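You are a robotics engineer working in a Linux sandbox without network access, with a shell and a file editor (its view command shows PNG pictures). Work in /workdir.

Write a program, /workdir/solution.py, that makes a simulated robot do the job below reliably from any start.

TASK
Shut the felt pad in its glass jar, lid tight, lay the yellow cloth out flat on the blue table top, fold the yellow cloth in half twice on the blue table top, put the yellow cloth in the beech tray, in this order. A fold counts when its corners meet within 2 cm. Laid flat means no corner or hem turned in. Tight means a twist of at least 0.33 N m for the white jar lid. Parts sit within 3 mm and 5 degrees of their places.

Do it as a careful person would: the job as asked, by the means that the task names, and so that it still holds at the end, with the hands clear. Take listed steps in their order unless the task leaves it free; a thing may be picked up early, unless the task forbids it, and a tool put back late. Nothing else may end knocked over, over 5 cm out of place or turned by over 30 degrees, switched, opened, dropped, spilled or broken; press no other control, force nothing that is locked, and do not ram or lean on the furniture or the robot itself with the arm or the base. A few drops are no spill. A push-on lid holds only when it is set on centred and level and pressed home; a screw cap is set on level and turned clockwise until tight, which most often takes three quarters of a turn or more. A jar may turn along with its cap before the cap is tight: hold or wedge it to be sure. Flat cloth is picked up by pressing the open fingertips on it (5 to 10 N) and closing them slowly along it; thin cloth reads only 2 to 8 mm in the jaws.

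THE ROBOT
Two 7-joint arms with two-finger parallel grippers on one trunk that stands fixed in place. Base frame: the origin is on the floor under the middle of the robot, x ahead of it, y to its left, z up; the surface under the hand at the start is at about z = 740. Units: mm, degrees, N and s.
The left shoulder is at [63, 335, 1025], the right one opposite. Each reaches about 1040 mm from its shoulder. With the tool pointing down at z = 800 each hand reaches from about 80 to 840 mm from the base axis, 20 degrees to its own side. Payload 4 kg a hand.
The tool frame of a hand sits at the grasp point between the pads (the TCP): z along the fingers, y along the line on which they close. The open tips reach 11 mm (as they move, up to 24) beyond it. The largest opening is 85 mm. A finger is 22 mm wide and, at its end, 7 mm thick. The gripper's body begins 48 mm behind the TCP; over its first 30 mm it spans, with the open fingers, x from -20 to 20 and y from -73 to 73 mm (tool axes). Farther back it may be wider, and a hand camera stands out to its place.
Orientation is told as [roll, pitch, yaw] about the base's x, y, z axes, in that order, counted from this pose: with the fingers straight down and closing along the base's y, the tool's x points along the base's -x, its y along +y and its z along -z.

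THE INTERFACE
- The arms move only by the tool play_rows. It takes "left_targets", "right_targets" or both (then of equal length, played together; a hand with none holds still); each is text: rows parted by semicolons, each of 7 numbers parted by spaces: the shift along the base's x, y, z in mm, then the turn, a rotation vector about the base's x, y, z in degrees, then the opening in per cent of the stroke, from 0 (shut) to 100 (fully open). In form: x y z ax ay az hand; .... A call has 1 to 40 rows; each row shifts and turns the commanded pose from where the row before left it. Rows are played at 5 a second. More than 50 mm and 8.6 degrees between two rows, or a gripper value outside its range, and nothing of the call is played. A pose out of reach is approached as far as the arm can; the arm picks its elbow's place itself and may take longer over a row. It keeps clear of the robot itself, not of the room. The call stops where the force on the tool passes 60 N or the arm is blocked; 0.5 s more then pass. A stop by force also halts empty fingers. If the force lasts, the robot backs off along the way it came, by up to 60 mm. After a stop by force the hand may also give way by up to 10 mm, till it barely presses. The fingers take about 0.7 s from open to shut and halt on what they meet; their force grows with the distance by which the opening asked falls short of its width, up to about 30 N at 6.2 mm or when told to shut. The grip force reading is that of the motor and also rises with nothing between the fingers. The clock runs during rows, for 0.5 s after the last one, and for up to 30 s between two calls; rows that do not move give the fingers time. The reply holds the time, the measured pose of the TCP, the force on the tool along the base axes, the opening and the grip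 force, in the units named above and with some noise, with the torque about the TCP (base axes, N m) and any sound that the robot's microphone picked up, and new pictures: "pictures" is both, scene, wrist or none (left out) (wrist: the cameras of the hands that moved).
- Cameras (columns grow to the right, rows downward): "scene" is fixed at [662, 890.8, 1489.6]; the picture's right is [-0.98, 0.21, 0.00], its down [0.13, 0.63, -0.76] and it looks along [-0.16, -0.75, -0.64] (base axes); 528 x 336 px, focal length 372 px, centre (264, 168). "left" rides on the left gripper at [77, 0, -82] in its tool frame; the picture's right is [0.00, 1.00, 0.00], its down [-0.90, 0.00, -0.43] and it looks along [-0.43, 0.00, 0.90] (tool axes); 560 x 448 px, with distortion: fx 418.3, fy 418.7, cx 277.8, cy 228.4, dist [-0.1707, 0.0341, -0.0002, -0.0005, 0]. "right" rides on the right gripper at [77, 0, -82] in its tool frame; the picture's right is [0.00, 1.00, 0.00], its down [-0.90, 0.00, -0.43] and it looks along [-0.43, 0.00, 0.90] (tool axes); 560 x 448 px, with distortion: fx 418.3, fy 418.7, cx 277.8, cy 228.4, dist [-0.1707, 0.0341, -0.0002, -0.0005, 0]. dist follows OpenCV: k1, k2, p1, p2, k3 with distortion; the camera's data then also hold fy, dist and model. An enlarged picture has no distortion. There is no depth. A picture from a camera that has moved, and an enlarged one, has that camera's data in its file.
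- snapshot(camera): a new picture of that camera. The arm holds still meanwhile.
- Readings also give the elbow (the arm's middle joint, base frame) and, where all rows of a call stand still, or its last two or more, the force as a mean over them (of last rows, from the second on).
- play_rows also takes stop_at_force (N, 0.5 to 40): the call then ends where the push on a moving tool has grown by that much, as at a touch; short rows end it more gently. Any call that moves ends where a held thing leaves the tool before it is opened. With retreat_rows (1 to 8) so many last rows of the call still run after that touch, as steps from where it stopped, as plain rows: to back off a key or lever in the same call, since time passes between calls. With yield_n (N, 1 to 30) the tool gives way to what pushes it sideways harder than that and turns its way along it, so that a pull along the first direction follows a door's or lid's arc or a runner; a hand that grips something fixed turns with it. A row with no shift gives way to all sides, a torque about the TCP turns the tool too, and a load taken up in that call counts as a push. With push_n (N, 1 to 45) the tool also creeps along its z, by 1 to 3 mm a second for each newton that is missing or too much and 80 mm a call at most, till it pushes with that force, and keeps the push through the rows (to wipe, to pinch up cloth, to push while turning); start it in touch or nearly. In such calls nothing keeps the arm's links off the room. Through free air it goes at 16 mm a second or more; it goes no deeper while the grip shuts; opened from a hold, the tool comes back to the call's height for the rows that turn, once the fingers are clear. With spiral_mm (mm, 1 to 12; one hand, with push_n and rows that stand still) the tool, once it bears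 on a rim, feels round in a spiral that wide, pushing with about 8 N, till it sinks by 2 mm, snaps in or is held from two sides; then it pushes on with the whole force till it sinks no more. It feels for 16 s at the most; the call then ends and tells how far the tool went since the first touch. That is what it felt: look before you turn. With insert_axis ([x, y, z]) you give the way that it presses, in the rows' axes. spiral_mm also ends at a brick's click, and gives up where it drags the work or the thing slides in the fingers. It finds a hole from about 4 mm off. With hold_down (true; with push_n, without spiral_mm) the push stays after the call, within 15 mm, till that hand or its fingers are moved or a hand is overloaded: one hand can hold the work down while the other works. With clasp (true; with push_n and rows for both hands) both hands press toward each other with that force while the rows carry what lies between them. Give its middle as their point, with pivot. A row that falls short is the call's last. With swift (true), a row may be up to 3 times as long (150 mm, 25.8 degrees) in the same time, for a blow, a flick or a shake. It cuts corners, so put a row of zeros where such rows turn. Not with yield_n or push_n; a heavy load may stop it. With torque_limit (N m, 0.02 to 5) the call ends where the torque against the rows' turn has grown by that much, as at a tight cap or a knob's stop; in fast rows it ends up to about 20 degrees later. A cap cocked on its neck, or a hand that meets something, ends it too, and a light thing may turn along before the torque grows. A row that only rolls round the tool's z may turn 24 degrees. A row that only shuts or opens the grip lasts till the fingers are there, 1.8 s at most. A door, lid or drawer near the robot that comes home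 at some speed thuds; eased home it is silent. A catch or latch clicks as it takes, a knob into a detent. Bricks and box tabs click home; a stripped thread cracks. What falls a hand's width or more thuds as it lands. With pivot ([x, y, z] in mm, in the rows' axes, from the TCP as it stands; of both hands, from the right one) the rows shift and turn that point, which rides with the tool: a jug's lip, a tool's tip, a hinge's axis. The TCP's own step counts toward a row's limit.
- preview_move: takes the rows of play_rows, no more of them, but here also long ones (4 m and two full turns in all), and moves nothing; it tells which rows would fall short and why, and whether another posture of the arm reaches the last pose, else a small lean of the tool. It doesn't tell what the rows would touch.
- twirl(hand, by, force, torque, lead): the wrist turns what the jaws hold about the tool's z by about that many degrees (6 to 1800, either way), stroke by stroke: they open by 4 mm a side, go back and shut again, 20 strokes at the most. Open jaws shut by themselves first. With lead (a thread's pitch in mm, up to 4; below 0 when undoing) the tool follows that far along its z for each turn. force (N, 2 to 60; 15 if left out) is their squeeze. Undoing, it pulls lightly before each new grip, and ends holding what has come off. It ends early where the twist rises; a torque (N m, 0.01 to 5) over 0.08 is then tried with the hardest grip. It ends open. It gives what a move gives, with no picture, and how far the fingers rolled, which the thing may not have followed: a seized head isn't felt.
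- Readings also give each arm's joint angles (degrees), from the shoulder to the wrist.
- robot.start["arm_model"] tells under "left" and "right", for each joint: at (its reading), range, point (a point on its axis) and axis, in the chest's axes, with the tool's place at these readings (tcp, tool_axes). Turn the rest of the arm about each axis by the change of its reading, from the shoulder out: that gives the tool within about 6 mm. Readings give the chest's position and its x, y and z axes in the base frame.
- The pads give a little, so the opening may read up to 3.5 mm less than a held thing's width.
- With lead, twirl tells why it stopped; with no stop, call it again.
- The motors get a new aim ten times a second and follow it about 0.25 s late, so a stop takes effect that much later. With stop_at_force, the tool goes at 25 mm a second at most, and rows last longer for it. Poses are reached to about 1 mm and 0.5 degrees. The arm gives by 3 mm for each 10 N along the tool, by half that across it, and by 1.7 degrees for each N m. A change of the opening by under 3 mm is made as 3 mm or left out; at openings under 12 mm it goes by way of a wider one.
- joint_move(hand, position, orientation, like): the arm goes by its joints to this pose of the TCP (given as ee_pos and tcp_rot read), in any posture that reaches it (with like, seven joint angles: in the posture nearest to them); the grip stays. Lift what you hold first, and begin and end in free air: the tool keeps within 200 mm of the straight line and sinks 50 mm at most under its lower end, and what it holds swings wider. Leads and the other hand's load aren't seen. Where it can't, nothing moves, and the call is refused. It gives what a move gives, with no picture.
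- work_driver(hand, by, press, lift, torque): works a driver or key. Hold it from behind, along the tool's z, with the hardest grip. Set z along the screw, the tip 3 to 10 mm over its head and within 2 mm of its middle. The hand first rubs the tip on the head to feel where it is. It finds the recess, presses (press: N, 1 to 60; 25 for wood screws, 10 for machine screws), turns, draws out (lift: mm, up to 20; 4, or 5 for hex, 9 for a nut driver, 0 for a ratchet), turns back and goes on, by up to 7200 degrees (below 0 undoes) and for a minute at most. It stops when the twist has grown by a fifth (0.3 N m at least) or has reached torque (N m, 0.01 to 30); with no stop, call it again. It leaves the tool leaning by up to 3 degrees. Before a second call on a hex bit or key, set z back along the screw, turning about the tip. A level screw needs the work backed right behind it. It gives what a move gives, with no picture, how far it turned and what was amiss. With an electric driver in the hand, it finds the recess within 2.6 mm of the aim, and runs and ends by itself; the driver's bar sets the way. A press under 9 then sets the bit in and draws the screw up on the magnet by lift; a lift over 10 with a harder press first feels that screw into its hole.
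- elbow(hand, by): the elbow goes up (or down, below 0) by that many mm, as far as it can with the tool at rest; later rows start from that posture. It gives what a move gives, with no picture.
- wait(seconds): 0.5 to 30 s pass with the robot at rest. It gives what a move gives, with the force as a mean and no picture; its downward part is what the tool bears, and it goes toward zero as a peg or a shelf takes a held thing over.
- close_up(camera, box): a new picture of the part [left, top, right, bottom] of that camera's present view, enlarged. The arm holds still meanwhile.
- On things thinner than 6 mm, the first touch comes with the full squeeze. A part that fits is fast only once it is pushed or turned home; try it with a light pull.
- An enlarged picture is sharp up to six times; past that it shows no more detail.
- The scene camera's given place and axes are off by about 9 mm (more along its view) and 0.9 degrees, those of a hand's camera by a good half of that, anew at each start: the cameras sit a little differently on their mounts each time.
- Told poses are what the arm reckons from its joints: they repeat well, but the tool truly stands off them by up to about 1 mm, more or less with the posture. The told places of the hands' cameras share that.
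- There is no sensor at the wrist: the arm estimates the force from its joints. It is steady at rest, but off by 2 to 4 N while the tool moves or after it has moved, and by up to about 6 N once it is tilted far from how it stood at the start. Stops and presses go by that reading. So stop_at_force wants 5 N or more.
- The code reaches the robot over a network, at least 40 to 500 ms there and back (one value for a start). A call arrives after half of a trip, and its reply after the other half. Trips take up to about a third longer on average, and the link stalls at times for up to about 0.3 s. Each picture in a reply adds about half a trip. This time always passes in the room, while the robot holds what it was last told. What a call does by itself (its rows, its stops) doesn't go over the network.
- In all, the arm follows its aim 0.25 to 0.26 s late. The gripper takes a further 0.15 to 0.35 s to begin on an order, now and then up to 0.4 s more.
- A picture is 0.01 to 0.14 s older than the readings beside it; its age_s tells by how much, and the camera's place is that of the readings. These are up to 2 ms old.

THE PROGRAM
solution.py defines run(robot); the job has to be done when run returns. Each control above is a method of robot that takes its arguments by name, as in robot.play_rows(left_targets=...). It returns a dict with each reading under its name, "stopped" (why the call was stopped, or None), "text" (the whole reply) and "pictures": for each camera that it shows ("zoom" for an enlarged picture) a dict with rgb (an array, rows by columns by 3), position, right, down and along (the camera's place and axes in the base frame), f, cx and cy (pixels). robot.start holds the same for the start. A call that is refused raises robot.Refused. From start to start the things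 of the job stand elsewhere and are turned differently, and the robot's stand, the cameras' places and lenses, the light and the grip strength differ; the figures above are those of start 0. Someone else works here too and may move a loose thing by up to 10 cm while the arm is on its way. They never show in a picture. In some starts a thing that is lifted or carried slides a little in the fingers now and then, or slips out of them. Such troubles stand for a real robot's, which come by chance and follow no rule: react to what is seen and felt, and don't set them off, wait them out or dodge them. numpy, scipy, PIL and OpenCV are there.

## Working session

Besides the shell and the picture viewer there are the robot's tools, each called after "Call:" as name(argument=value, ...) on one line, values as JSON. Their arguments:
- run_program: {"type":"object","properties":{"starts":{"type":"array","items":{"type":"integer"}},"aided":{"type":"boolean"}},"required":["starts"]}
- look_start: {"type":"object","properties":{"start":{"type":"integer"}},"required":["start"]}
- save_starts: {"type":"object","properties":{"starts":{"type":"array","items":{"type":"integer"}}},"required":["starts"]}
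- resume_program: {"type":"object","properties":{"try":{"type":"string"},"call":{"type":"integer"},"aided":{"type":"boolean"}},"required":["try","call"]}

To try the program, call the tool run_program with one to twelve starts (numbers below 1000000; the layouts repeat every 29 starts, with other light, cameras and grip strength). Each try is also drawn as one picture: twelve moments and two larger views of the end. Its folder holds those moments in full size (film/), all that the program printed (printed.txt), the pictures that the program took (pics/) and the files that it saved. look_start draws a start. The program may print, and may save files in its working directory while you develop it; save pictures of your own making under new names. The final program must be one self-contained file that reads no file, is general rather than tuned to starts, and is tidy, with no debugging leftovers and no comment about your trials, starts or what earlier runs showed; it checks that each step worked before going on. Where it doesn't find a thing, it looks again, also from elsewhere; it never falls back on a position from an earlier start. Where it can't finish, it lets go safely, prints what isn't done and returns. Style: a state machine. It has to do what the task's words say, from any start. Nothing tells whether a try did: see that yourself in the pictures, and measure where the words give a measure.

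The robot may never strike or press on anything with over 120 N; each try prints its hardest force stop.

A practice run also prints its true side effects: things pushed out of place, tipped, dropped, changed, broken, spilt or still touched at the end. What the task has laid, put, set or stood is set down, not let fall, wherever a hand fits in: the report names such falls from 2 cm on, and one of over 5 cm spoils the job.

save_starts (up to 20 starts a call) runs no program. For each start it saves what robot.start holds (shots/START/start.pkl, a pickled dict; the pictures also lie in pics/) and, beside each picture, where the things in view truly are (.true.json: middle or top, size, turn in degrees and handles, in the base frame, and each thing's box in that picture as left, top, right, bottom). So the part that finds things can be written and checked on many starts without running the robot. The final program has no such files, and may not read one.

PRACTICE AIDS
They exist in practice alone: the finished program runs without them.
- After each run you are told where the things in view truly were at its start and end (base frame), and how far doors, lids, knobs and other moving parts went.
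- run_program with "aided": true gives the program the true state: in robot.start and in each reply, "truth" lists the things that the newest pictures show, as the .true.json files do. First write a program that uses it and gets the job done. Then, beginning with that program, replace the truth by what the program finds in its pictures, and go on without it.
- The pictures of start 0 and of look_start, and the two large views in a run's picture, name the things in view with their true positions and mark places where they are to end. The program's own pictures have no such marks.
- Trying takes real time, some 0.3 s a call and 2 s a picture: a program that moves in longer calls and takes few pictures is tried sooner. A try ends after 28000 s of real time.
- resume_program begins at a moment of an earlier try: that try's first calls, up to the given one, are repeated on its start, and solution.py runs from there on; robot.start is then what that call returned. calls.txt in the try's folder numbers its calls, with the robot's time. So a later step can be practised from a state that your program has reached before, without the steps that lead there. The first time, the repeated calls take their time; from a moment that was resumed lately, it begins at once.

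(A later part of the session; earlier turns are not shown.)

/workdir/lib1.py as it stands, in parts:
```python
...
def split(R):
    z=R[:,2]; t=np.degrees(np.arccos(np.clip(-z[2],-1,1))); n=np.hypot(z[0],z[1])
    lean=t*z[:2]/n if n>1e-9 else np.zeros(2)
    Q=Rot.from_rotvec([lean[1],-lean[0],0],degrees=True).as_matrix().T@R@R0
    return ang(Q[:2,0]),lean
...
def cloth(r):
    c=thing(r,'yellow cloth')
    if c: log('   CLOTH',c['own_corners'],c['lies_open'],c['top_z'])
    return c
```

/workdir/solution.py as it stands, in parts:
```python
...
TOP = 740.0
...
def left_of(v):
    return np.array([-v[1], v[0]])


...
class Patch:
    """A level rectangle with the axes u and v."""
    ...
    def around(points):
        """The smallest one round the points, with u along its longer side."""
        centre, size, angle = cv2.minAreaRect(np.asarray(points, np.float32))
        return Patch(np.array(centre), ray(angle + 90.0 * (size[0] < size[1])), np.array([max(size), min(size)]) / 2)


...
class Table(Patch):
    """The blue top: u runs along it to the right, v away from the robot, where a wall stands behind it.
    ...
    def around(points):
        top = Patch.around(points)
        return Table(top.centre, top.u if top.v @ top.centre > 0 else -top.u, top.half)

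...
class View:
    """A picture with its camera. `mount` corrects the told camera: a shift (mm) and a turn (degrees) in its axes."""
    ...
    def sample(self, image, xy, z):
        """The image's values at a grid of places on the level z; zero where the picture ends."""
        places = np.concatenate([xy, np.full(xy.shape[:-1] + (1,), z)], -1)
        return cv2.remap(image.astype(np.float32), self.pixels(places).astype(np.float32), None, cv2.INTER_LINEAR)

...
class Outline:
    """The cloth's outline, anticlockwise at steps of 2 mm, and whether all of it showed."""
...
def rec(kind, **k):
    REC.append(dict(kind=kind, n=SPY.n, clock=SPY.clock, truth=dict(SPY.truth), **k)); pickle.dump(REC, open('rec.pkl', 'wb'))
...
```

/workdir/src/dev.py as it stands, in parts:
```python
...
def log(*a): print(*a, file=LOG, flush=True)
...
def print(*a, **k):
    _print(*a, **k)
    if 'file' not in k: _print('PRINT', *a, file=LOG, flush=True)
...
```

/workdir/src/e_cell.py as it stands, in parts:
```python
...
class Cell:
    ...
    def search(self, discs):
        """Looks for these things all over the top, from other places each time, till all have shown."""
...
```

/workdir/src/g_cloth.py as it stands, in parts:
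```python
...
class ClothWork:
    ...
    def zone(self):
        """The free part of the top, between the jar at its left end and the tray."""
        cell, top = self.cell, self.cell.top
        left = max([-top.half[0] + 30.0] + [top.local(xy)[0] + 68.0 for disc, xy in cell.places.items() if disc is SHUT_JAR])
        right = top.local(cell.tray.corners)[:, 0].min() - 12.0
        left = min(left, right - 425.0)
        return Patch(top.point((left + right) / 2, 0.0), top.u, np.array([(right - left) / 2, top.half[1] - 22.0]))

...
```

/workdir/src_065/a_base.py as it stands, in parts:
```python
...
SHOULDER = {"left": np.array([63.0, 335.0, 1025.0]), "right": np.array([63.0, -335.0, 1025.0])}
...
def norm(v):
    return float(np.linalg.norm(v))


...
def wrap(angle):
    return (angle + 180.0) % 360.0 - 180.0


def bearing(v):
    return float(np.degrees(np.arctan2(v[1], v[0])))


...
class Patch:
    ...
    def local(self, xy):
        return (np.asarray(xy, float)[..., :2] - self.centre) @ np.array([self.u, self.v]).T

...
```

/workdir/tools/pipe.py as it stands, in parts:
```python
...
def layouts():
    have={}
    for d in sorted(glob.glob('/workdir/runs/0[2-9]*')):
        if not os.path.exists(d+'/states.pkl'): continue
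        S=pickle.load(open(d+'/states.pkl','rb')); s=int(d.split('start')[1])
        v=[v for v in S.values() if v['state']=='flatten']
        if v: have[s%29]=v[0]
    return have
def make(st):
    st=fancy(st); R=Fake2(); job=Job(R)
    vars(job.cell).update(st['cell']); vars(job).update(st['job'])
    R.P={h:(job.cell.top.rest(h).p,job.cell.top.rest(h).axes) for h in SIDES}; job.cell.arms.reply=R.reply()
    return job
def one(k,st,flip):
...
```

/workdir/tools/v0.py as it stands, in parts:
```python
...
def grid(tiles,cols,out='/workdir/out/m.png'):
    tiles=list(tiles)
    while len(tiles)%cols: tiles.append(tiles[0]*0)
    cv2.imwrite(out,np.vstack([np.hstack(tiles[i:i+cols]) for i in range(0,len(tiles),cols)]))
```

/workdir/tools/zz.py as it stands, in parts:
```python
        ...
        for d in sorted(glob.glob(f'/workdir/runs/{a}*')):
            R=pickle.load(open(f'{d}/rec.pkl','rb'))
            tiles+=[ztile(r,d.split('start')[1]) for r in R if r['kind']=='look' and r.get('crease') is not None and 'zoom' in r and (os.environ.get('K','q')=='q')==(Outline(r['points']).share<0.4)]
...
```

View /workdir/out/a.png

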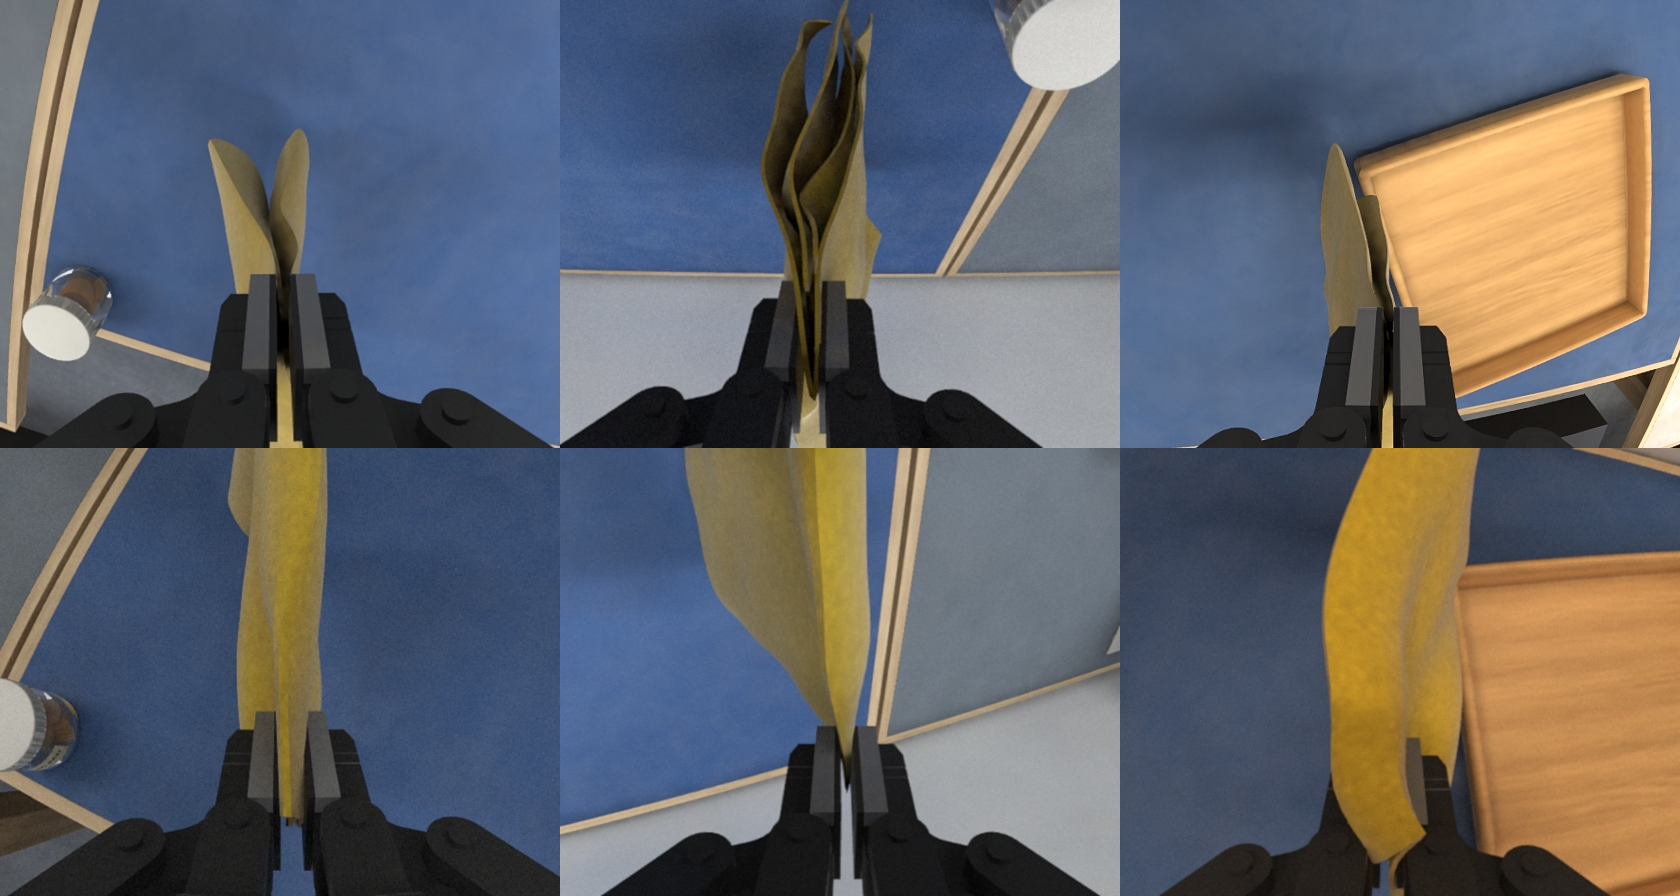

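View /workdir/out/m.png

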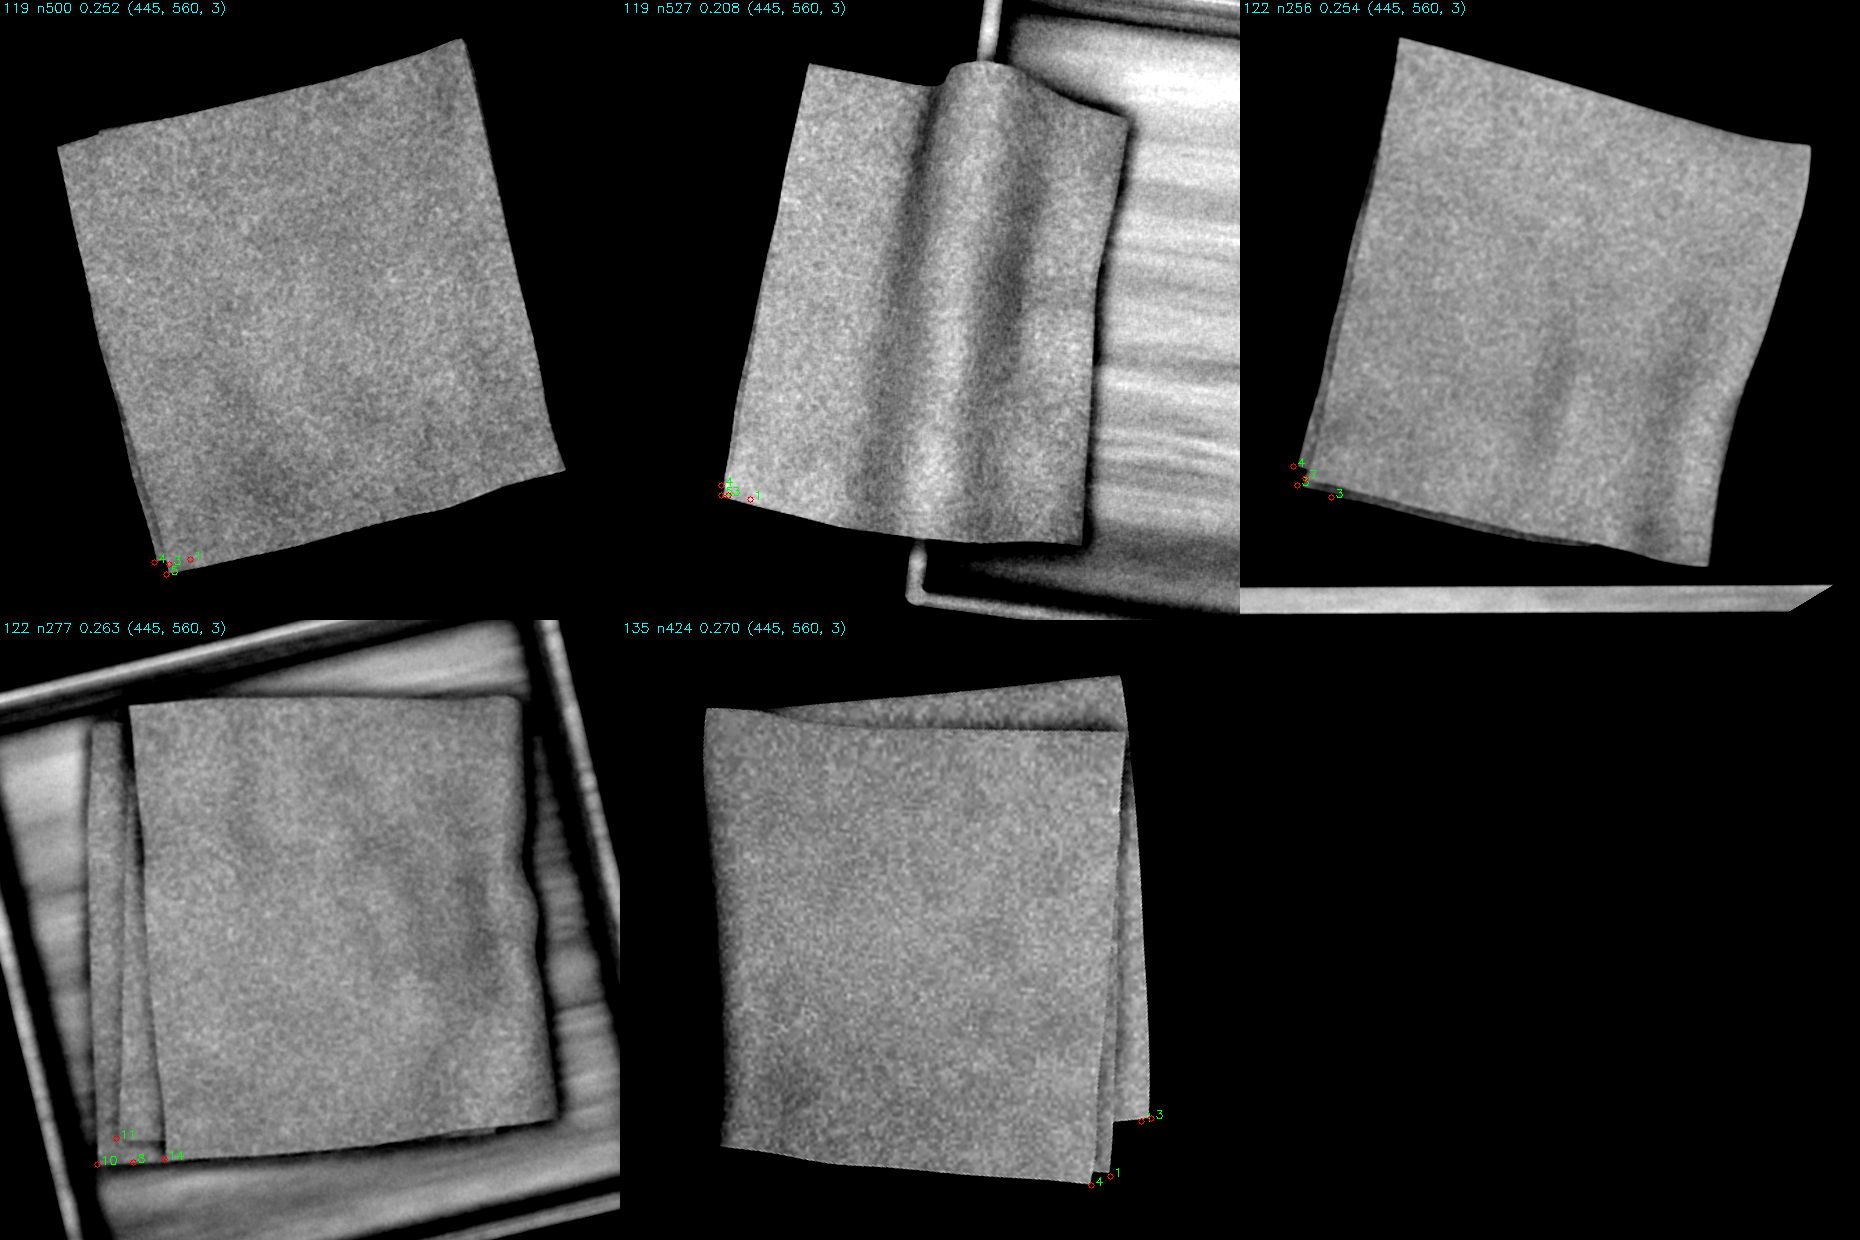

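```bash
cd /workdir && cat > tools/h2.py <<'EOF'
import re,sys,glob,numpy as np
np.set_printoptions(suppress=True,precision=0,linewidth=200)
for d in sorted(sum([glob.glob(f'/workdir/runs/{a}*') for a in sys.argv[1:]],[])):
    st=''; hands={}; strip=None
    for l in open(d+'/log.txt'):
        if l.startswith('STATE'): st=l.split()[1]
        for m in re.finditer(r'\|([lr]) \[\s*([-\d.]+)\s+([-\d.]+)\s+([-\d.]+)\s*\] h(-?\d+) l\[\s*(-?\d+)\s+(-?\d+)\]',l):
            v=[float(x) for x in m.groups()[1:]]; lean=np.array(v[4:]); a=np.radians(np.linalg.norm(lean)); z=np.append(np.sin(a)*lean/max(1e-6,np.linalg.norm(lean)),-np.cos(a))
            hands[m[1]]=(np.array(v[:3])+24*z,v[3],lean)
        if st!='second_fold' or ' q [' not in l: continue
        q=np.array(eval(re.search(r'q (\[\[.*\]\])',l)[1]),float)
        if 'LOOK' in l:
            D=np.linalg.norm(q[:,None]-q,axis=2); b=int(np.argsort(D[0])[1]); c,e=[i for i in range(4) if i not in(0,b)]
            if c%2==0: c,e=e,c
            up=[0,c] if q[0,2]+q[c,2]>=q[b,2]+q[e,2] else [b,e]; strip=q
        elif ('hung' in l or 'landed' in l) and strip is not None and np.ptp(q,axis=0).max()<100:
            m=q.mean(0); lo=min(hands,key=lambda s:np.linalg.norm(hands[s][0]-m)); fi='l' if lo=='r' else 'r'
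            P,F=hands[lo][0],hands[fi][0]; lat=(F-P)*[1,1,0]; span=np.linalg.norm(lat); lat/=span; fw=np.cross(lat,[0,0,1])
            print(d[-12:],l.split()[1][:6].ljust(6),lo,f'span {span:.0f} dz {F[2]-P[2]:.0f}',' '.join(f"{'U' if i in up else 'W'}{i}{np.array([(q[i]-P)@fw,(q[i]-P)@lat,q[i,2]-P[2]]).round().astype(int)}" for i in range(4)), 'lean',hands[lo][2],hands[fi][2])
EOF
python tools/h2.py 059 061 062 067 068
```

```text
s/059_start3 hung   r span 170 dz 44 U0[  -3  -11 -109] U1[  19  -19 -113] W2[  11   -8 -133] W3[  -4   -7 -115] lean [33. 14.] [11.  5.]
s/059_start3 landed r span 176 dz 1 U0[-101  -37  -11] U1[-103  -37  -15] W2[-124  -30  -14] W3[-107  -32  -11] lean [19. 47.] [ 32. -13.]
s/061_start3 hung   r span 161 dz 42 U0[  -4  -40 -108] U1[  24  -35 -112] W2[  10  -32 -121] W3[  -4  -32 -111] lean [33. 14.] [11.  5.]
s/061_start3 landed r span 166 dz -1 U0[-88 -67 -10] U1[-91 -59 -14] W2[-102  -56  -12] W3[-94 -60 -10] lean [19. 47.] [ 31. -13.]
062_start101 hung   r span 138 dz 41 W0[  -6    5 -157] U1[   0   -5 -136] U2[   6  -38 -113] W3[  16  -24 -115] lean [36. 24.] [12.  0.]
062_start101 landed r span 145 dz -4 W0[-143  -44  -15] U1[-117  -53  -12] U2[-88 -74 -15] W3[-95 -70 -15] lean [35. 37.] [24. 12.]
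062_start102 hung   r span 151 dz 38 U0[   0  -24 -115] U1[   3   -2 -107] W2[  -7  -19 -131] W3[  -2  -31 -107] lean [ 7. 48.] [0. 0.]
062_start102 landed r span 157 dz -4 U0[-94 -56 -12] U1[-87 -33 -13] W2[-114  -59  -16] W3[-87 -62 -12] lean [-14.  58.] [-28.  25.]
062_start105 hung   r span 148 dz 39 U0[ -17  -10 -137] U1[  26   -2 -135] W2[  12   -4 -148] W3[ -18   -2 -145] lean [36. 24.] [0. 0.]
062_start105 landed r span 153 dz -6 U0[-128  -50  -11] U1[-117  -51  -18] W2[-125  -51  -18] W3[-137  -47  -18] lean [36. 36.] [12. 37.]
062_start112 hung   r span 149 dz 40 W0[   4  -22 -130] W1[   2  -31 -110] U2[  -4  -25 -106] U3[   3  -28 -109] lean [33. 14.] [0. 0.]
062_start112 landed r span 156 dz -4 W0[-111  -56  -15] W1[-93 -62 -12] U2[-89 -64 -12] U3[-87 -58 -14] lean [19. 47.] [18. 20.]
/062_start87 hung   r span 141 dz 40 W0[  -3  -21 -140] U1[ -19  -37 -110] U2[   8  -19 -131] W3[   5  -20 -137] lean [36. 36.] [0. 0.]
/062_start87 landed r span 147 dz -7 W0[-120  -61  -14] U1[-97 -68 -11] U2[-103  -61  -16] W3[-115  -61  -16] lean [36. 36.] [ 0. 36.]
/062_start88 hung   l span 152 dz 40 W0[   8  -22 -127] W1[   9  -30 -111] U2[  -8  -32 -105] U3[  12  -32 -113] lean [36.  1.] [24. 24.]
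/062_start88 landed l span 157 dz -5 W0[-109  -60  -13] W1[-92 -65 -12] U2[-88 -64  -9] U3[-90 -65 -15] lean [36. 37.] [-1. 48.]
/062_start92 hung   r span 140 dz 40 W0[ -11  -20 -135] U1[ -19  -37 -113] U2[   6  -39 -111] W3[ -12  -14 -138] lean [28. 25.] [0. 0.]
/062_start92 landed r span 148 dz -4 W0[-112  -60  -15] U1[-93 -68 -15] U2[-55 -71 -16] W3[-114  -57  -16] lean [19. 47.] [18. 21.]
/062_start95 hung   r span 149 dz 40 U0[   8  -12 -127] U1[ -13  -10 -130] W2[ -11  -13 -133] W3[  -1  -16 -133] lean [25. 25.] [0. 0.]
/062_start95 landed r span 155 dz -9 U0[-110  -44  -14] U1[-119  -49   -8] W2[-121  -52  -10] W3[-120  -48  -12] lean [ 0. 51.] [0. 0.]
/062_start98 hung   l span 134 dz 41 U0[ -16   15 -149] W1[  -2   16 -154] W2[  12  -11 -138] U3[  28   13 -143] lean [ 25. -26.] [0. 0.]
/062_start98 landed l span 135 dz -5 U0[-137  -48  -14] W1[-137  -44  -15] W2[-111  -62  -13] U3[-119  -53  -15] lean [ 26. -26.] [34. 34.]
/067_start92 hung   r span 141 dz 40 W0[ -12   -3 -150] U1[ -27  -14 -138] U2[  10   -2 -149] W3[  -4    2 -152] lean [29. 25.] [0. 0.]
/067_start92 landed r span 147 dz -1 W0[-146  -42  -13] U1[-136  -48  -12] U2[-131  -43  -15] W3[-142  -40  -14] lean [20. 47.] [18. 20.]
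068_start119 hung   r span 154 dz 41 U0[  -3  -11 -127] U1[  10  -14 -126] W2[   4  -15 -131] W3[  -3   -6 -134] lean [33. 14.] [0. 0.]
068_start119 landed r span 158 dz -2 U0[-117  -47  -10] U1[-107  -41  -15] W2[-116  -42  -13] W3[-122  -40  -12] lean [19. 47.] [ 31. -13.]
068_start122 hung   l span 150 dz 40 W0[  -3   -5 -152] W1[  -2    3 -150] U2[ -16   -1 -145] U3[   1   -3 -134] lean [36. -1.] [12. 24.]
068_start122 landed l span 157 dz -5 W0[-138  -47  -13] W1[-142  -40  -12] U2[-136  -43   -9] U3[-122  -46  -14] lean [36. 36.] [ 0. 48.]
068_start135 hung   r span 149 dz 40 U0[ 12 -53 -93] U1[   8  -14 -128] W2[  11  -17 -129] W3[   1  -40 -107] lean [35.  5.] [  0. -12.]
068_start135 landed r span 153 dz -7 U0[ 80 -76 -12] U1[109 -53 -16] W2[113 -54 -14] W3[ 90 -71 -16] lean [ 41. -30.] [  0. -48.]
```

```bash
cd /workdir && cat tools/v0.py | head -40; cat tools/pipe.py; cat tools/fake.py; python - <<'EOF'
exec(open('/workdir/tools/v0.py').read())
import json
L=json.load(open('/workdir/tools/layouts.json'))
print(type(L), (list(L.items())[0] if isinstance(L,dict) else L[0]))
EOF
```

```text
import pickle,json,glob,os,sys,numpy as np,cv2
for f in os.environ.get('SRC','a_base.py b_view.py c_shape.py d_plan.py').split(): exec(open('/workdir/src/'+f).read())
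np.set_printoptions(precision=2, suppress=True, linewidth=200)
def pic(f):
    p=json.load(open(f[:-4]+'.json')); p['rgb']=cv2.imread(f)[:,:,::-1].copy(); return p
def truth(s):
    T={}
    for f in glob.glob(f'/workdir/shots/{s}/pics/*.true.json'):
        for t in json.load(open(f))['things']: T[t['name']]=t
    return T
LAY=json.load(open('/workdir/tools/layouts.json'))
def view(f,mount=np.zeros(6)):
    p=pic(f); c=View(p).colour_cast(); return View(p,mount,cast=c if c is not None else (0,0))
def ttable(s):
    t=LAY[str(s%29)]['blue table top']; u=ray(t['yaw']); c=np.array(t['top'][:2],float)
    return Table(c,u if left_of(u)@c>0 else -u,np.array([492,229.]))
def old_looks():
    import re
    for f in sorted(glob.glob('/workdir/runs/01[45]_*/log.txt')):
        d=os.path.dirname(f); s=int(d.split('start')[-1])
        P=[f for f in sorted(glob.glob(d+'/pics/*_left.png')) if os.path.exists(f.replace('_left','_scene')) and not os.path.exists(f.replace('_left','_right'))]
        M=re.findall(r'CLOTH (look\d|fold1) (\[\[.*\]\]) open ([\d.]+)',open(f).read())
        for p,m in zip(P,M): yield s,p,np.array(json.loads(m[1]),float),float(m[2]),m[0]
def draw(O,T,q=None,size=300,scale=2.0,marks=()):
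    xy=Patch(O.middle,T.u,np.full(2,size*scale/2)).grid(scale)[:size,:size]
    im=O.view.sample(O.view.picture['rgb'],xy,TOP+2).astype(np.uint8)[::-1,:,::-1].copy()
    px=lambda p:(int((p[:2]-O.middle)@T.u/scale+size/2),int(size/2-(p[:2]-O.middle)@T.v/scale))
    for p in O.points[::3]: cv2.circle(im,px(p),0,(0,0,0),-1)
    if q is not None:
        for k,p in enumerate(q): cv2.circle(im,px(p),5,(0,0,255) if p[2]<747 else (255,0,255),1)
    return im,px
def grid(tiles,cols,out='/workdir/out/m.png'):
    tiles=list(tiles)
    while len(tiles)%cols: tiles.append(tiles[0]*0)
    cv2.imwrite(out,np.vstack([np.hstack(tiles[i:i+cols]) for i in range(0,len(tiles),cols)]))
# ideal kinematic run-through per layout
import sys,glob,pickle,os
A=sys.argv[1:]
sys.argv=['x']; exec(open('/workdir/tools/fake.py').read().split("if __name__")[0])
class Fake2(Fake):
    def reply(s):
        r=Fake.reply(s)
        for h in SIDES: r[h+'_grasp_force']=30.
        return r
def rect(c,u,a,b): return Outline.through(Patch(np.array(c),np.array(u),np.array([a,b])/2).corners)
def layouts():
    have={}
    for d in sorted(glob.glob('/workdir/runs/0[2-9]*')):
        if not os.path.exists(d+'/states.pkl'): continue
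        S=pickle.load(open(d+'/states.pkl','rb')); s=int(d.split('start')[1])
        v=[v for v in S.values() if v['state']=='flatten']
        if v: have[s%29]=v[0]
    return have
def make(st):
    st=fancy(st); R=Fake2(); job=Job(R)
    vars(job.cell).update(st['cell']); vars(job).update(st['job'])
    R.P={h:(job.cell.top.rest(h).p,job.cell.top.rest(h).axes) for h in SIDES}; job.cell.arms.reply=R.reply()
    return job
def one(k,st,flip):
    job=make(st); c=job.cloth; T=job.cell.top; Z=c.zone(); P=[]; f=c.lay_down; c.lay_down=lambda p:(P.append(p),f(p)); out=[f'{k:2d} z{2*Z.half[0]:.0f}']
    dims=CLOTH[::-1] if flip else CLOTH
    O=rect(Z.point(0,-15),T.u,*dims); c.trail=T.v; t=time.time()
    e=c.edge_costs; out.append('E'+str([int(x) for x in e[1]]))
    I=[]; g=Carry.iron
    def spy(*a): r=g(*a); I.append(len(r)); return r
    Carry.iron=spy
    def tell(): p=P[-1]; out.append(f"[{'I%d '%I.pop() if I else ''}{p.carry.span:.0f} t{p.carry.turn:.0f}{'f'*p.flipped} w{wrap(bearing(p.lane.way)-bearing(T.u)):.0f} c{p.cost:.0f} @{T.local(p.lane.edge).astype(int)}]"); return p
    try:
        # far hem tucked: needs two lays
        O=rect(Z.point(0,-28),T.u,dims[0],dims[1]-26)
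        for i in range(4):
            job.cell.outline=O; c.spread_out(O); p=tell()
            w=CLOTH.sum()-p.lay.length
            if not p.flipped and (p.lane.over_edge or i and abs(p.carry.turn)<10): O=rect(p.lane.edge+p.lane.way*p.lay.length/2,left_of(p.lane.way),w,p.lay.length); break
            O=rect(p.lane.edge+p.lane.way*(p.lay.length/2+13),left_of(p.lane.way),w,p.lay.length-26)
        out.append('F1')
        if not c.fold(O): return out+['NOFOLD1']
        p=tell(); O=rect(p.lane.edge+p.lane.way*p.lay.length/2,left_of(p.lane.way),p.lay.width,p.lay.length)
        if not c.fold(O): return out+['NOFOLD2']
        p=tell(); out.append('tilt '+str([int(norm(h.lean)) for h in p.carry.holds.values()])); O=rect(p.lane.edge+p.lane.way*p.lay.length/2,left_of(p.lane.way),p.lay.width,p.lay.length)
        direct=len(routes_to_tow(job.cell.table(),O,c.folded.crease,partial(tows,T,job.cell.tray)))
        out.append(f'direct {direct}')
        if c.tow(O,tugs): O=Outline(O.points+p.lane.way*TUG)
        else: out.append('notug')
        out.append('stow' if c.tow(O,partial(tows,T,job.cell.tray)) else 'NOSTOW')
    except Trouble as e: out.append('TROUBLE '+str(e))
    Carry.iron=g
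    return out+[f'{time.time()-t:.0f}s']
if __name__=='__main__':
    L=layouts()
    from multiprocessing import Pool
    with Pool(2) as pool:
        for o in pool.starmap(one,[(k,L[k],k%2) for k in sorted(L) if not A or str(k) in A]): print(' '.join(o))
# a purely kinematic stand-in for the robot, for smoke tests of the planner on recorded outlines
import os,sys,pickle,time,glob,re
os.chdir('/tmp'); src=open('/workdir/solution.py').read(); exec(src.split('# ================================================================ dev only')[0])
exec(src[src.index('def plain(x)'):src.index('STATES = {}')])
np.set_printoptions(precision=1,suppress=True,linewidth=200)
class Fake:
    Refused=KeyError
    def __init__(s): s.P={}; s.g={h:85. for h in SIDES}; s.n=0; s.pv=0; s.start={}
    def reply(s):
        r=dict(stopped=None,text='',pictures={})
        for h in SIDES:
            p,A=s.P[h]; r[h+'_ee_pos']=p; r[h+'_tcp_rot']=Rotation.from_matrix(A@np.diag([-1.,1,-1])).as_euler('xyz',degrees=True)
            r[h+'_finger_gap']=max(s.g[h],2.5); r[h+'_grasp_force']=30.; r[h+'_contact_force']=[0,0,8.]; r[h+'_joint angles']=postures(h,[Pose.of(p,A)])[1][0]
        return r
    def play_rows(s,**k):
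        s.n+=1
        for h in SIDES:
            for row in k.get(h+'_targets','').split(';'):
                if row.strip():
                    x=np.array(row.split(),float); assert norm(x[:3])<50.01 and norm(x[3:6])<8.6,x
                    s.P[h]=(s.P[h][0]+x[:3],Rotation.from_rotvec(x[3:6],degrees=True).as_matrix()@s.P[h][1]); s.g[h]=x[6]*.85
        return s.reply()
    def preview_move(s,**k):
        s.pv+=1
        for t in k.values():
            x=np.array([r.split() for r in t.split(';')],float); s.most=np.maximum(getattr(s,'most',0),[len(x),np.linalg.norm(x[:,:3],axis=1).sum(),np.linalg.norm(x[:,3:6],axis=1).sum()])
        return dict(text='every row is in reach',stopped=None)
    def wait(s,**k): return s.reply()
def cases(runs):
    for d in sorted(sum([glob.glob(f'/workdir/runs/{a}*' if 'start' not in a else f'/workdir/runs/{a}') for a in runs],[])):
        if not os.path.exists(d+'/rec.pkl'): continue
        S=pickle.load(open(d+'/states.pkl','rb'))
        for r in pickle.load(open(d+'/rec.pkl','rb')):
            if r['kind']!='look': continue
            st=fancy(S[max(n for n in S if n<=r['n'])]); R=Fake(); job=Job(R)
            vars(job.cell).update(st['cell']); vars(job.cloth).update(st['cloth']); vars(job).update(st['job'])
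            R.P={h:(job.cell.top.rest(h).p,job.cell.top.rest(h).axes) for h in SIDES}; job.cell.arms.reply=R.reply()
            O=Outline(r['points']); job.cell.outline=O
            yield d.split('/')[-1],r,st['state'],job,O,R
if __name__=='__main__':
    for name,r,state,job,O,R in cases(sys.argv[1:]):
        t=time.time(); P=[]; f=job.cloth.lay_down; job.cloth.lay_down=lambda p:(P.append(p),f(p)); job.cloth.look=lambda *a:O; job.cell.look_at_tray=lambda:0
        try: nxt=getattr(job,state)()
        except Trouble as e: nxt='TROUBLE '+str(e)
        print(name,r['n'],state,f'{O.share:.2f}','->',nxt,[f'{p.carry.span:.0f}/{p.lay.span:.0f} {[(h[0],*job.cell.top.local(x.point).astype(int).tolist()) for h,x in p.carry.holds.items()]} c{p.cost:.0f} t{p.carry.turn:.0f}{"f"*p.flipped} w{wrap(bearing(p.lane.way)-bearing(job.cell.top.u)):.0f}' for p in P],f'{time.time()-t:.1f}s')
<class 'dict'> ('0', {'beech tray': {'name': 'beech tray', 'centre': [573.0, -310.0, 757.0], 'size': [250.0, 260.0, 35.0], 'yaw': -62.0, 'tilt': 0, 'foot_top_z': [740.0, 775.0], 'box': [179, 92, 273, 149]}, 'blue table top': {'name': 'blue table top', 'top': [600.0, 10.0, 740.0], 'size': [1008.0, 470.0], 'yaw': 90.0}, 'glass jar': {'name': 'glass jar', 'centre': [453.0, 191.0, 770.0], 'size': [58.0, 58.0, 60.0], 'yaw': -68.0, 'tilt': 0, 'foot_top_z': [740.0, 800.0], 'box': [37, 49, 119, 117]}, 'felt pad': {'name': 'felt pad', 'centre': [549.0, 279.0, 752.0], 'size': [34.0, 34.0, 24.0], 'yaw': -8.0, 'tilt': 0, 'foot_top_z': [740.0, 764.0], 'box': [160, 152, 196, 188]}, 'white jar lid': {'name': 'white jar lid', 'centre': [563.0, 424.0, 747.0], 'size': [59.0, 58.0, 14.0], 'yaw': -176.0, 'tilt': 0, 'foot_top_z': [740.0, 754.0], 'box': [286, 153, 341, 208]}, 'yellow cloth': {'name': 'yellow cloth', 'centre':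 [593.0, 35.0, 763.0], 'corners': [[489.0, 34.0, 748.0], [547.0, -93.0, 741.0], [691.0, -13.0, 752.0], [612.0, 189.0, 751.0]], 'top_z': 806.0, 'own_corners': [[574.0, 23.0, 741.0], [547.0, -93.0, 741.0], [671.0, 83.0, 741.0], [580.0, 193.0, 741.0]], 'lies_open': 0.27, 'box': [-25, 118, 114, 294]}, 'cloth tray': {'name': 'cloth tray', 'top': [573.0, -310.0, 746.0], 'size': [234.0, 244.0], 'yaw': -62.0}})
```

```bash
cd /workdir && tools/b.sh dev.py >/dev/null; cat > tools/lay.py <<'EOF'
import sys
sys.argv=['x']; exec(open('/workdir/tools/pipe.py').read().split("def one(")[0])
L=layouts()
import json
LAY=json.load(open('/workdir/tools/layouts.json'))
for k in range(29):
    t=LAY[str(k)]['blue table top']
    if k not in L: print(k,'no state',t['top'],t['yaw']); continue
    job=make(L[k]); T=job.cell.top; Z=job.cloth.zone(); tr=job.cell.tray
    print(k,'centre',T.centre.round(),'v',round(bearing(T.v)),'zone u',(T.local(Z.centre)[0]+np.array([-1,1])*Z.half[0]).round(),'tray',T.local(tr.centre).round(),round(wrap(bearing(tr.u)-bearing(T.u))%90),'shoulders',T.local(SHOULDER['left']).round(),T.local(SHOULDER['right']).round(),'jar',[T.local(x).round() for x in job.cell.places.values()])
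EOF
python tools/lay.py
```

```text
0 centre [596.  12.] v 0 zone u [-391.  135.] tray [319. -24.] 28 shoulders [-324. -532.] [ 346. -533.] jar [array([-459., -192.])]
1 centre [647. -89.] v 1 zone u [-394.  148.] tray [285. -84.] 0 shoulders [-430. -580.] [ 240. -587.] jar [array([-462., -160.])]
2 centre [700. -88.] v 0 zone u [-394.  136.] tray [312.  53.] 22 shoulders [-421. -639.] [ 249. -636.] jar [array([-462., -194.])]
3 centre [ 701. -139.] v 0 zone u [-394.  162.] tray [315.  32.] 82 shoulders [-474. -638.] [ 196. -638.] jar [array([-462., -193.])]
4 centre [ 498. -490.] v -45 zone u [-387.  145.] tray [295.  67.] 84 shoulders [-275. -892.] [ 198. -417.] jar [array([-455., -188.])]
5 centre [604.  16.] v 0 zone u [-396.  138.] tray [320.  -8.] 63 shoulders [-319. -541.] [ 351. -541.] jar [array([-464.,  145.])]
6 centre [ 655. -138.] v 0 zone u [-401.  144.] tray [307. -23.] 13 shoulders [-470. -595.] [ 200. -591.] jar [array([-469., -197.])]
7 centre [500. -41.] v 0 zone u [-394.   71.] tray [215. -79.] 87 shoulders [-376. -437.] [ 294. -436.] jar [array([-462., -192.])]
8 centre [644. -42.] v 0 zone u [-401.   40.] tray [220.  50.] 25 shoulders [-381. -578.] [ 288. -584.] jar [array([-469., -197.])]
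9 centre [551.  11.] v 0 zone u [-393.  127.] tray [300.  31.] 71 shoulders [-324. -488.] [ 346. -489.] jar [array([-461., -194.])]
10 centre [560. 505.] v 45 zone u [-402.   56.] tray [242.  -1.] 59 shoulders [-231. -471.] [ 243. -945.] jar [array([-470., -197.])]
11 centre [ 435. -559.] v -45 zone u [-398.  115.] tray [282. -69.] 15 shoulders [-371. -894.] [ 104. -421.] jar [array([-466., -195.])]
12 centre [705. -32.] v 0 zone u [-401.  138.] tray [313. -13.] 21 shoulders [-369. -641.] [ 301. -643.] jar [array([-469., -200.])]
13 centre [653. -82.] v 0 zone u [-390.   61.] tray [218.  37.] 80 shoulders [-416. -590.] [ 254. -590.] jar [array([-458., -196.])]
14 centre [697.   3.] v 0 zone u [-393.  144.] tray [293.  35.] 6 shoulders [-337. -632.] [ 333. -637.] jar [array([-461., -197.])]
15 centre [590. 471.] v 45 zone u [-390.  117.] tray [277.  54.] 79 shoulders [-276. -469.] [ 198. -942.] jar [array([-458., -189.])]
16 centre [593. 478.] v 45 zone u [-393.   95.] tray [254. -18.] 79 shoulders [-277. -474.] [ 193. -952.] jar [array([-461., -192.])]
17 centre [648.  16.] v 0 zone u [-402.   62.] tray [224. -23.] 12 shoulders [-316. -587.] [ 354. -584.] jar [array([-470., -197.])]
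18 centre [703. -40.] v 0 zone u [-394.   63.] tray [251. -31.] 34 shoulders [-377. -639.] [ 293. -641.] jar [array([-462., -195.])]
19 centre [500. -38.] v 0 zone u [-393.   58.] tray [227. -21.] 16 shoulders [-374. -436.] [ 296. -437.] jar [array([-461.,  167.])]
20 centre [496. -42.] v 0 zone u [-391.  143.] tray [287.  65.] 87 shoulders [-377. -434.] [ 293. -433.] jar [array([-459.,  169.])]
21 centre [503. -47.] v 0 zone u [-409.  123.] tray [278.   9.] 81 shoulders [-383. -439.] [ 287. -441.] jar [array([-477.,  178.])]
22 centre [ 575. -560.] v -45 zone u [-394.   42.] tray [206. -40.] 13 shoulders [-273. -994.] [ 202. -521.] jar [array([-462., -193.])]
23 centre [649. -84.] v -1 zone u [-393.   56.] tray [222. -27.] 76 shoulders [-414. -590.] [ 256. -584.] jar [array([-461., -195.])]
24 centre [630. 432.] v 45 zone u [-392.   41.] tray [200.   3.] 79 shoulders [-333. -469.] [ 141. -944.] jar [array([-460., -192.])]
25 centre [604. -34.] v 0 zone u [-406.   78.] tray [266.  11.] 56 shoulders [-373. -539.] [ 297. -543.] jar [array([-474., -196.])]
26 centre [650. -92.] v 0 zone u [-395.  132.] tray [305.  31.] 71 shoulders [-427. -587.] [ 243. -587.] jar [array([-463., -196.])]
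27 centre [597. -34.] v 0 zone u [-398.  177.] tray [339.  20.] 12 shoulders [-367. -536.] [ 303. -533.] jar [array([-466.,  163.])]
28 no state [700.0, 10.0, 740.0] 90.0
```

```bash
cd /workdir && cat > tools/df.py <<'EOF'
# df.py run ... : enlarged views after whole lays, turned so that the held edge is at the top
exec(open('/workdir/tools/v0.py').read())
def ftile(r,way,name,W=int(os.environ.get('W',310)),span=450,gain=2.5):
    v=View(r['zoom'],r['view']['mount'],r['view']['cast']); O=Outline(r['points']); c=Patch.around(O.points).centre
    q=np.array(r['truth']['yellow cloth']['own_corners']); U=-left_of(way)
    sc=span/W; uu,vv=np.meshgrid((np.arange(W)-W/2)*sc,(W/2-np.arange(W))*sc); xy=c+uu[...,None]*U+vv[...,None]*way
    im=v.sample(cv2.GaussianBlur(v.picture['rgb'],(0,0),0.7),xy,TOP+2); g=im[...,:2].mean(2); m=np.median(g[W//2-40:W//2+40,W//2-40:W//2+40])
    im=np.clip(150+(g-m)/m*150*gain,0,255).astype(np.uint8); im=cv2.cvtColor(im,cv2.COLOR_GRAY2BGR)
    px=lambda p:(int((p[:2]-c)@U/sc+W/2),int(W/2-(p[:2]-c)@way/sc))
    for p in q: cv2.circle(im,px(p),3,(0,0,255),1)
    cv2.putText(im,f"{name} {O.share:.3f} o{r['truth']['yellow cloth']['lies_open']}",(2,11),0,0.4,(0,255,255),1)
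    return im
tiles=[]
for a in sys.argv[1:]:
    for d in sorted(glob.glob(f'/workdir/runs/{a}*')):
        R=pickle.load(open(f'{d}/rec.pkl','rb'))
        for i,r in enumerate(R):
            if r['kind']=='look' and i and R[i-1]['kind']=='plan' and not R[i-1]['fold'] and Outline(r['points']).share>0.85:
                P=R[i-1]; T=Table(*r['top']); before=Outline(R[i-2]['points']).share
                tiles.append(ftile(r,P['way'],f"{d.split('start')[1]} n{r['n']} w{wrap(bearing(P['way'])-bearing(T.u)):.0f} {P.get('variant','')} {before:.2f}>"))
a,b=[int(x) for x in os.environ.get('R','0 30').split()]
print(len(tiles)); grid(tiles[a:b],int(os.environ.get('C',6)))
EOF
python tools/df.py 068; grep -n "def lay_down" -A42 runs/062_start97/solution.py | head -120; grep -n "Lay(" runs/062_start97/solution.py
```

```text
54
1781:    def lay_down(self, plan):
1782-        """Takes the cloth up and lays it out along the plan's lane."""
1783-        carry, lane = plan.carry, plan.lane
1784-        self.pinch(carry.holds)
1785-        self.follow(plan.lift, 220.0)
1786-        run = self.stretch(plan) if plan.lay.span > carry.span > 0.0 else plan.run
1787-        if plan.lay.iron and not lane.over_edge:
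1788-            detour = carry.iron(plan.hub, lane, plan.lay)
1789-            if detour and self.arms.can_play({side: [Step(poses[side]) for poses in detour] for side in SIDES}):
1790-                self.follow(detour, 160.0)
1791-                PEEKAT(self, 'ironed')
1792-        self.follow(run[:1], 180.0)
1793-        self.arms.call("wait", seconds=0.8)
1794-        PEEKAT(self, 'hung')
1795-        if plan.lay.graze:
1796-            self.follow(run[1:3], 100.0)
1797-            PEEKAT(self, 'grazed')
1798-        self.follow(run[3 if plan.lay.graze else 1:4], 160.0)
1799-        PEEKAT(self, 'glide')
1800-        self.follow(run[4:], 60.0)
1801-        PEEKAT(self, 'landed')
1802-        middle = np.mean([pose.p[:2] for pose in run[-1].values()], axis=0)
1803-        across = left_of(lane.way)
1804-        strokes = [{side: lane.way * plan.lay.ahead + across * np.sign(across @ (pose.p[:2] - middle)) * plan.lay.smooth
1805-                    for side, pose in run[-1].items()}] if plan.lay.smooth else []
1806-        if plan.lay.pitch < 0.0:
1807-            self.slip_off(carry.holds)
1808-        else:
1809-            self.release({side: -turned(hold.closing, carry.turn) if hold.gather else lane.way for side, hold in carry.holds.items()},
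1810-                         PINCH, strokes)
1811-        self.trail, self.expected = lane.way, lane.edge + lane.way * plan.lay.length / 2
1812-
1813-    def sweep(self, corners, outline):
1814-        """Opens the fingers on the cloth at each of the corners, so that the outer one strokes a dog-ear out."""
1815-        for corner in corners:
1816-            for holds in sorted(pinches(self.cell.table(), [corner], outline, 1.0), key=cost_of):
1817-                (side, hold), = holds.items()
1818-                shut = hold.gathered(hold, 0.0)
1819-                if self.rehearse([{side: shut}, {side: hold.shifted(at(-10.0 * hold.closing, 0.0))}]):
1820-                    self.set_on({side: shut}, 0.0)
1821-                    self.press(holds)
1822-                    self.release({side: -hold.closing}, 70.0)
1823-                    break
994:    lay = Lay(zone, length, width, head=PINCH / 2, **VARIANT["fold2" if crease is not None else "fold1"])
1843:                lay = Lay(zone, length, min(max(apart, span) + 70.0 * (not whole), 390.0), corners[0].outer + (HEM - 7.0) * ray(corners[0].angle * whole)[0],
1863:            plan = table.margin(corners[0].point) > -25.0 and self.plan(outline, corners, Lay(front, CLOTH[0], 200.0, fussy=0.2))
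1876:            plan = self.plan(outline, corners, Lay(back, 200.0, 150.0, fussy=0.2))
```

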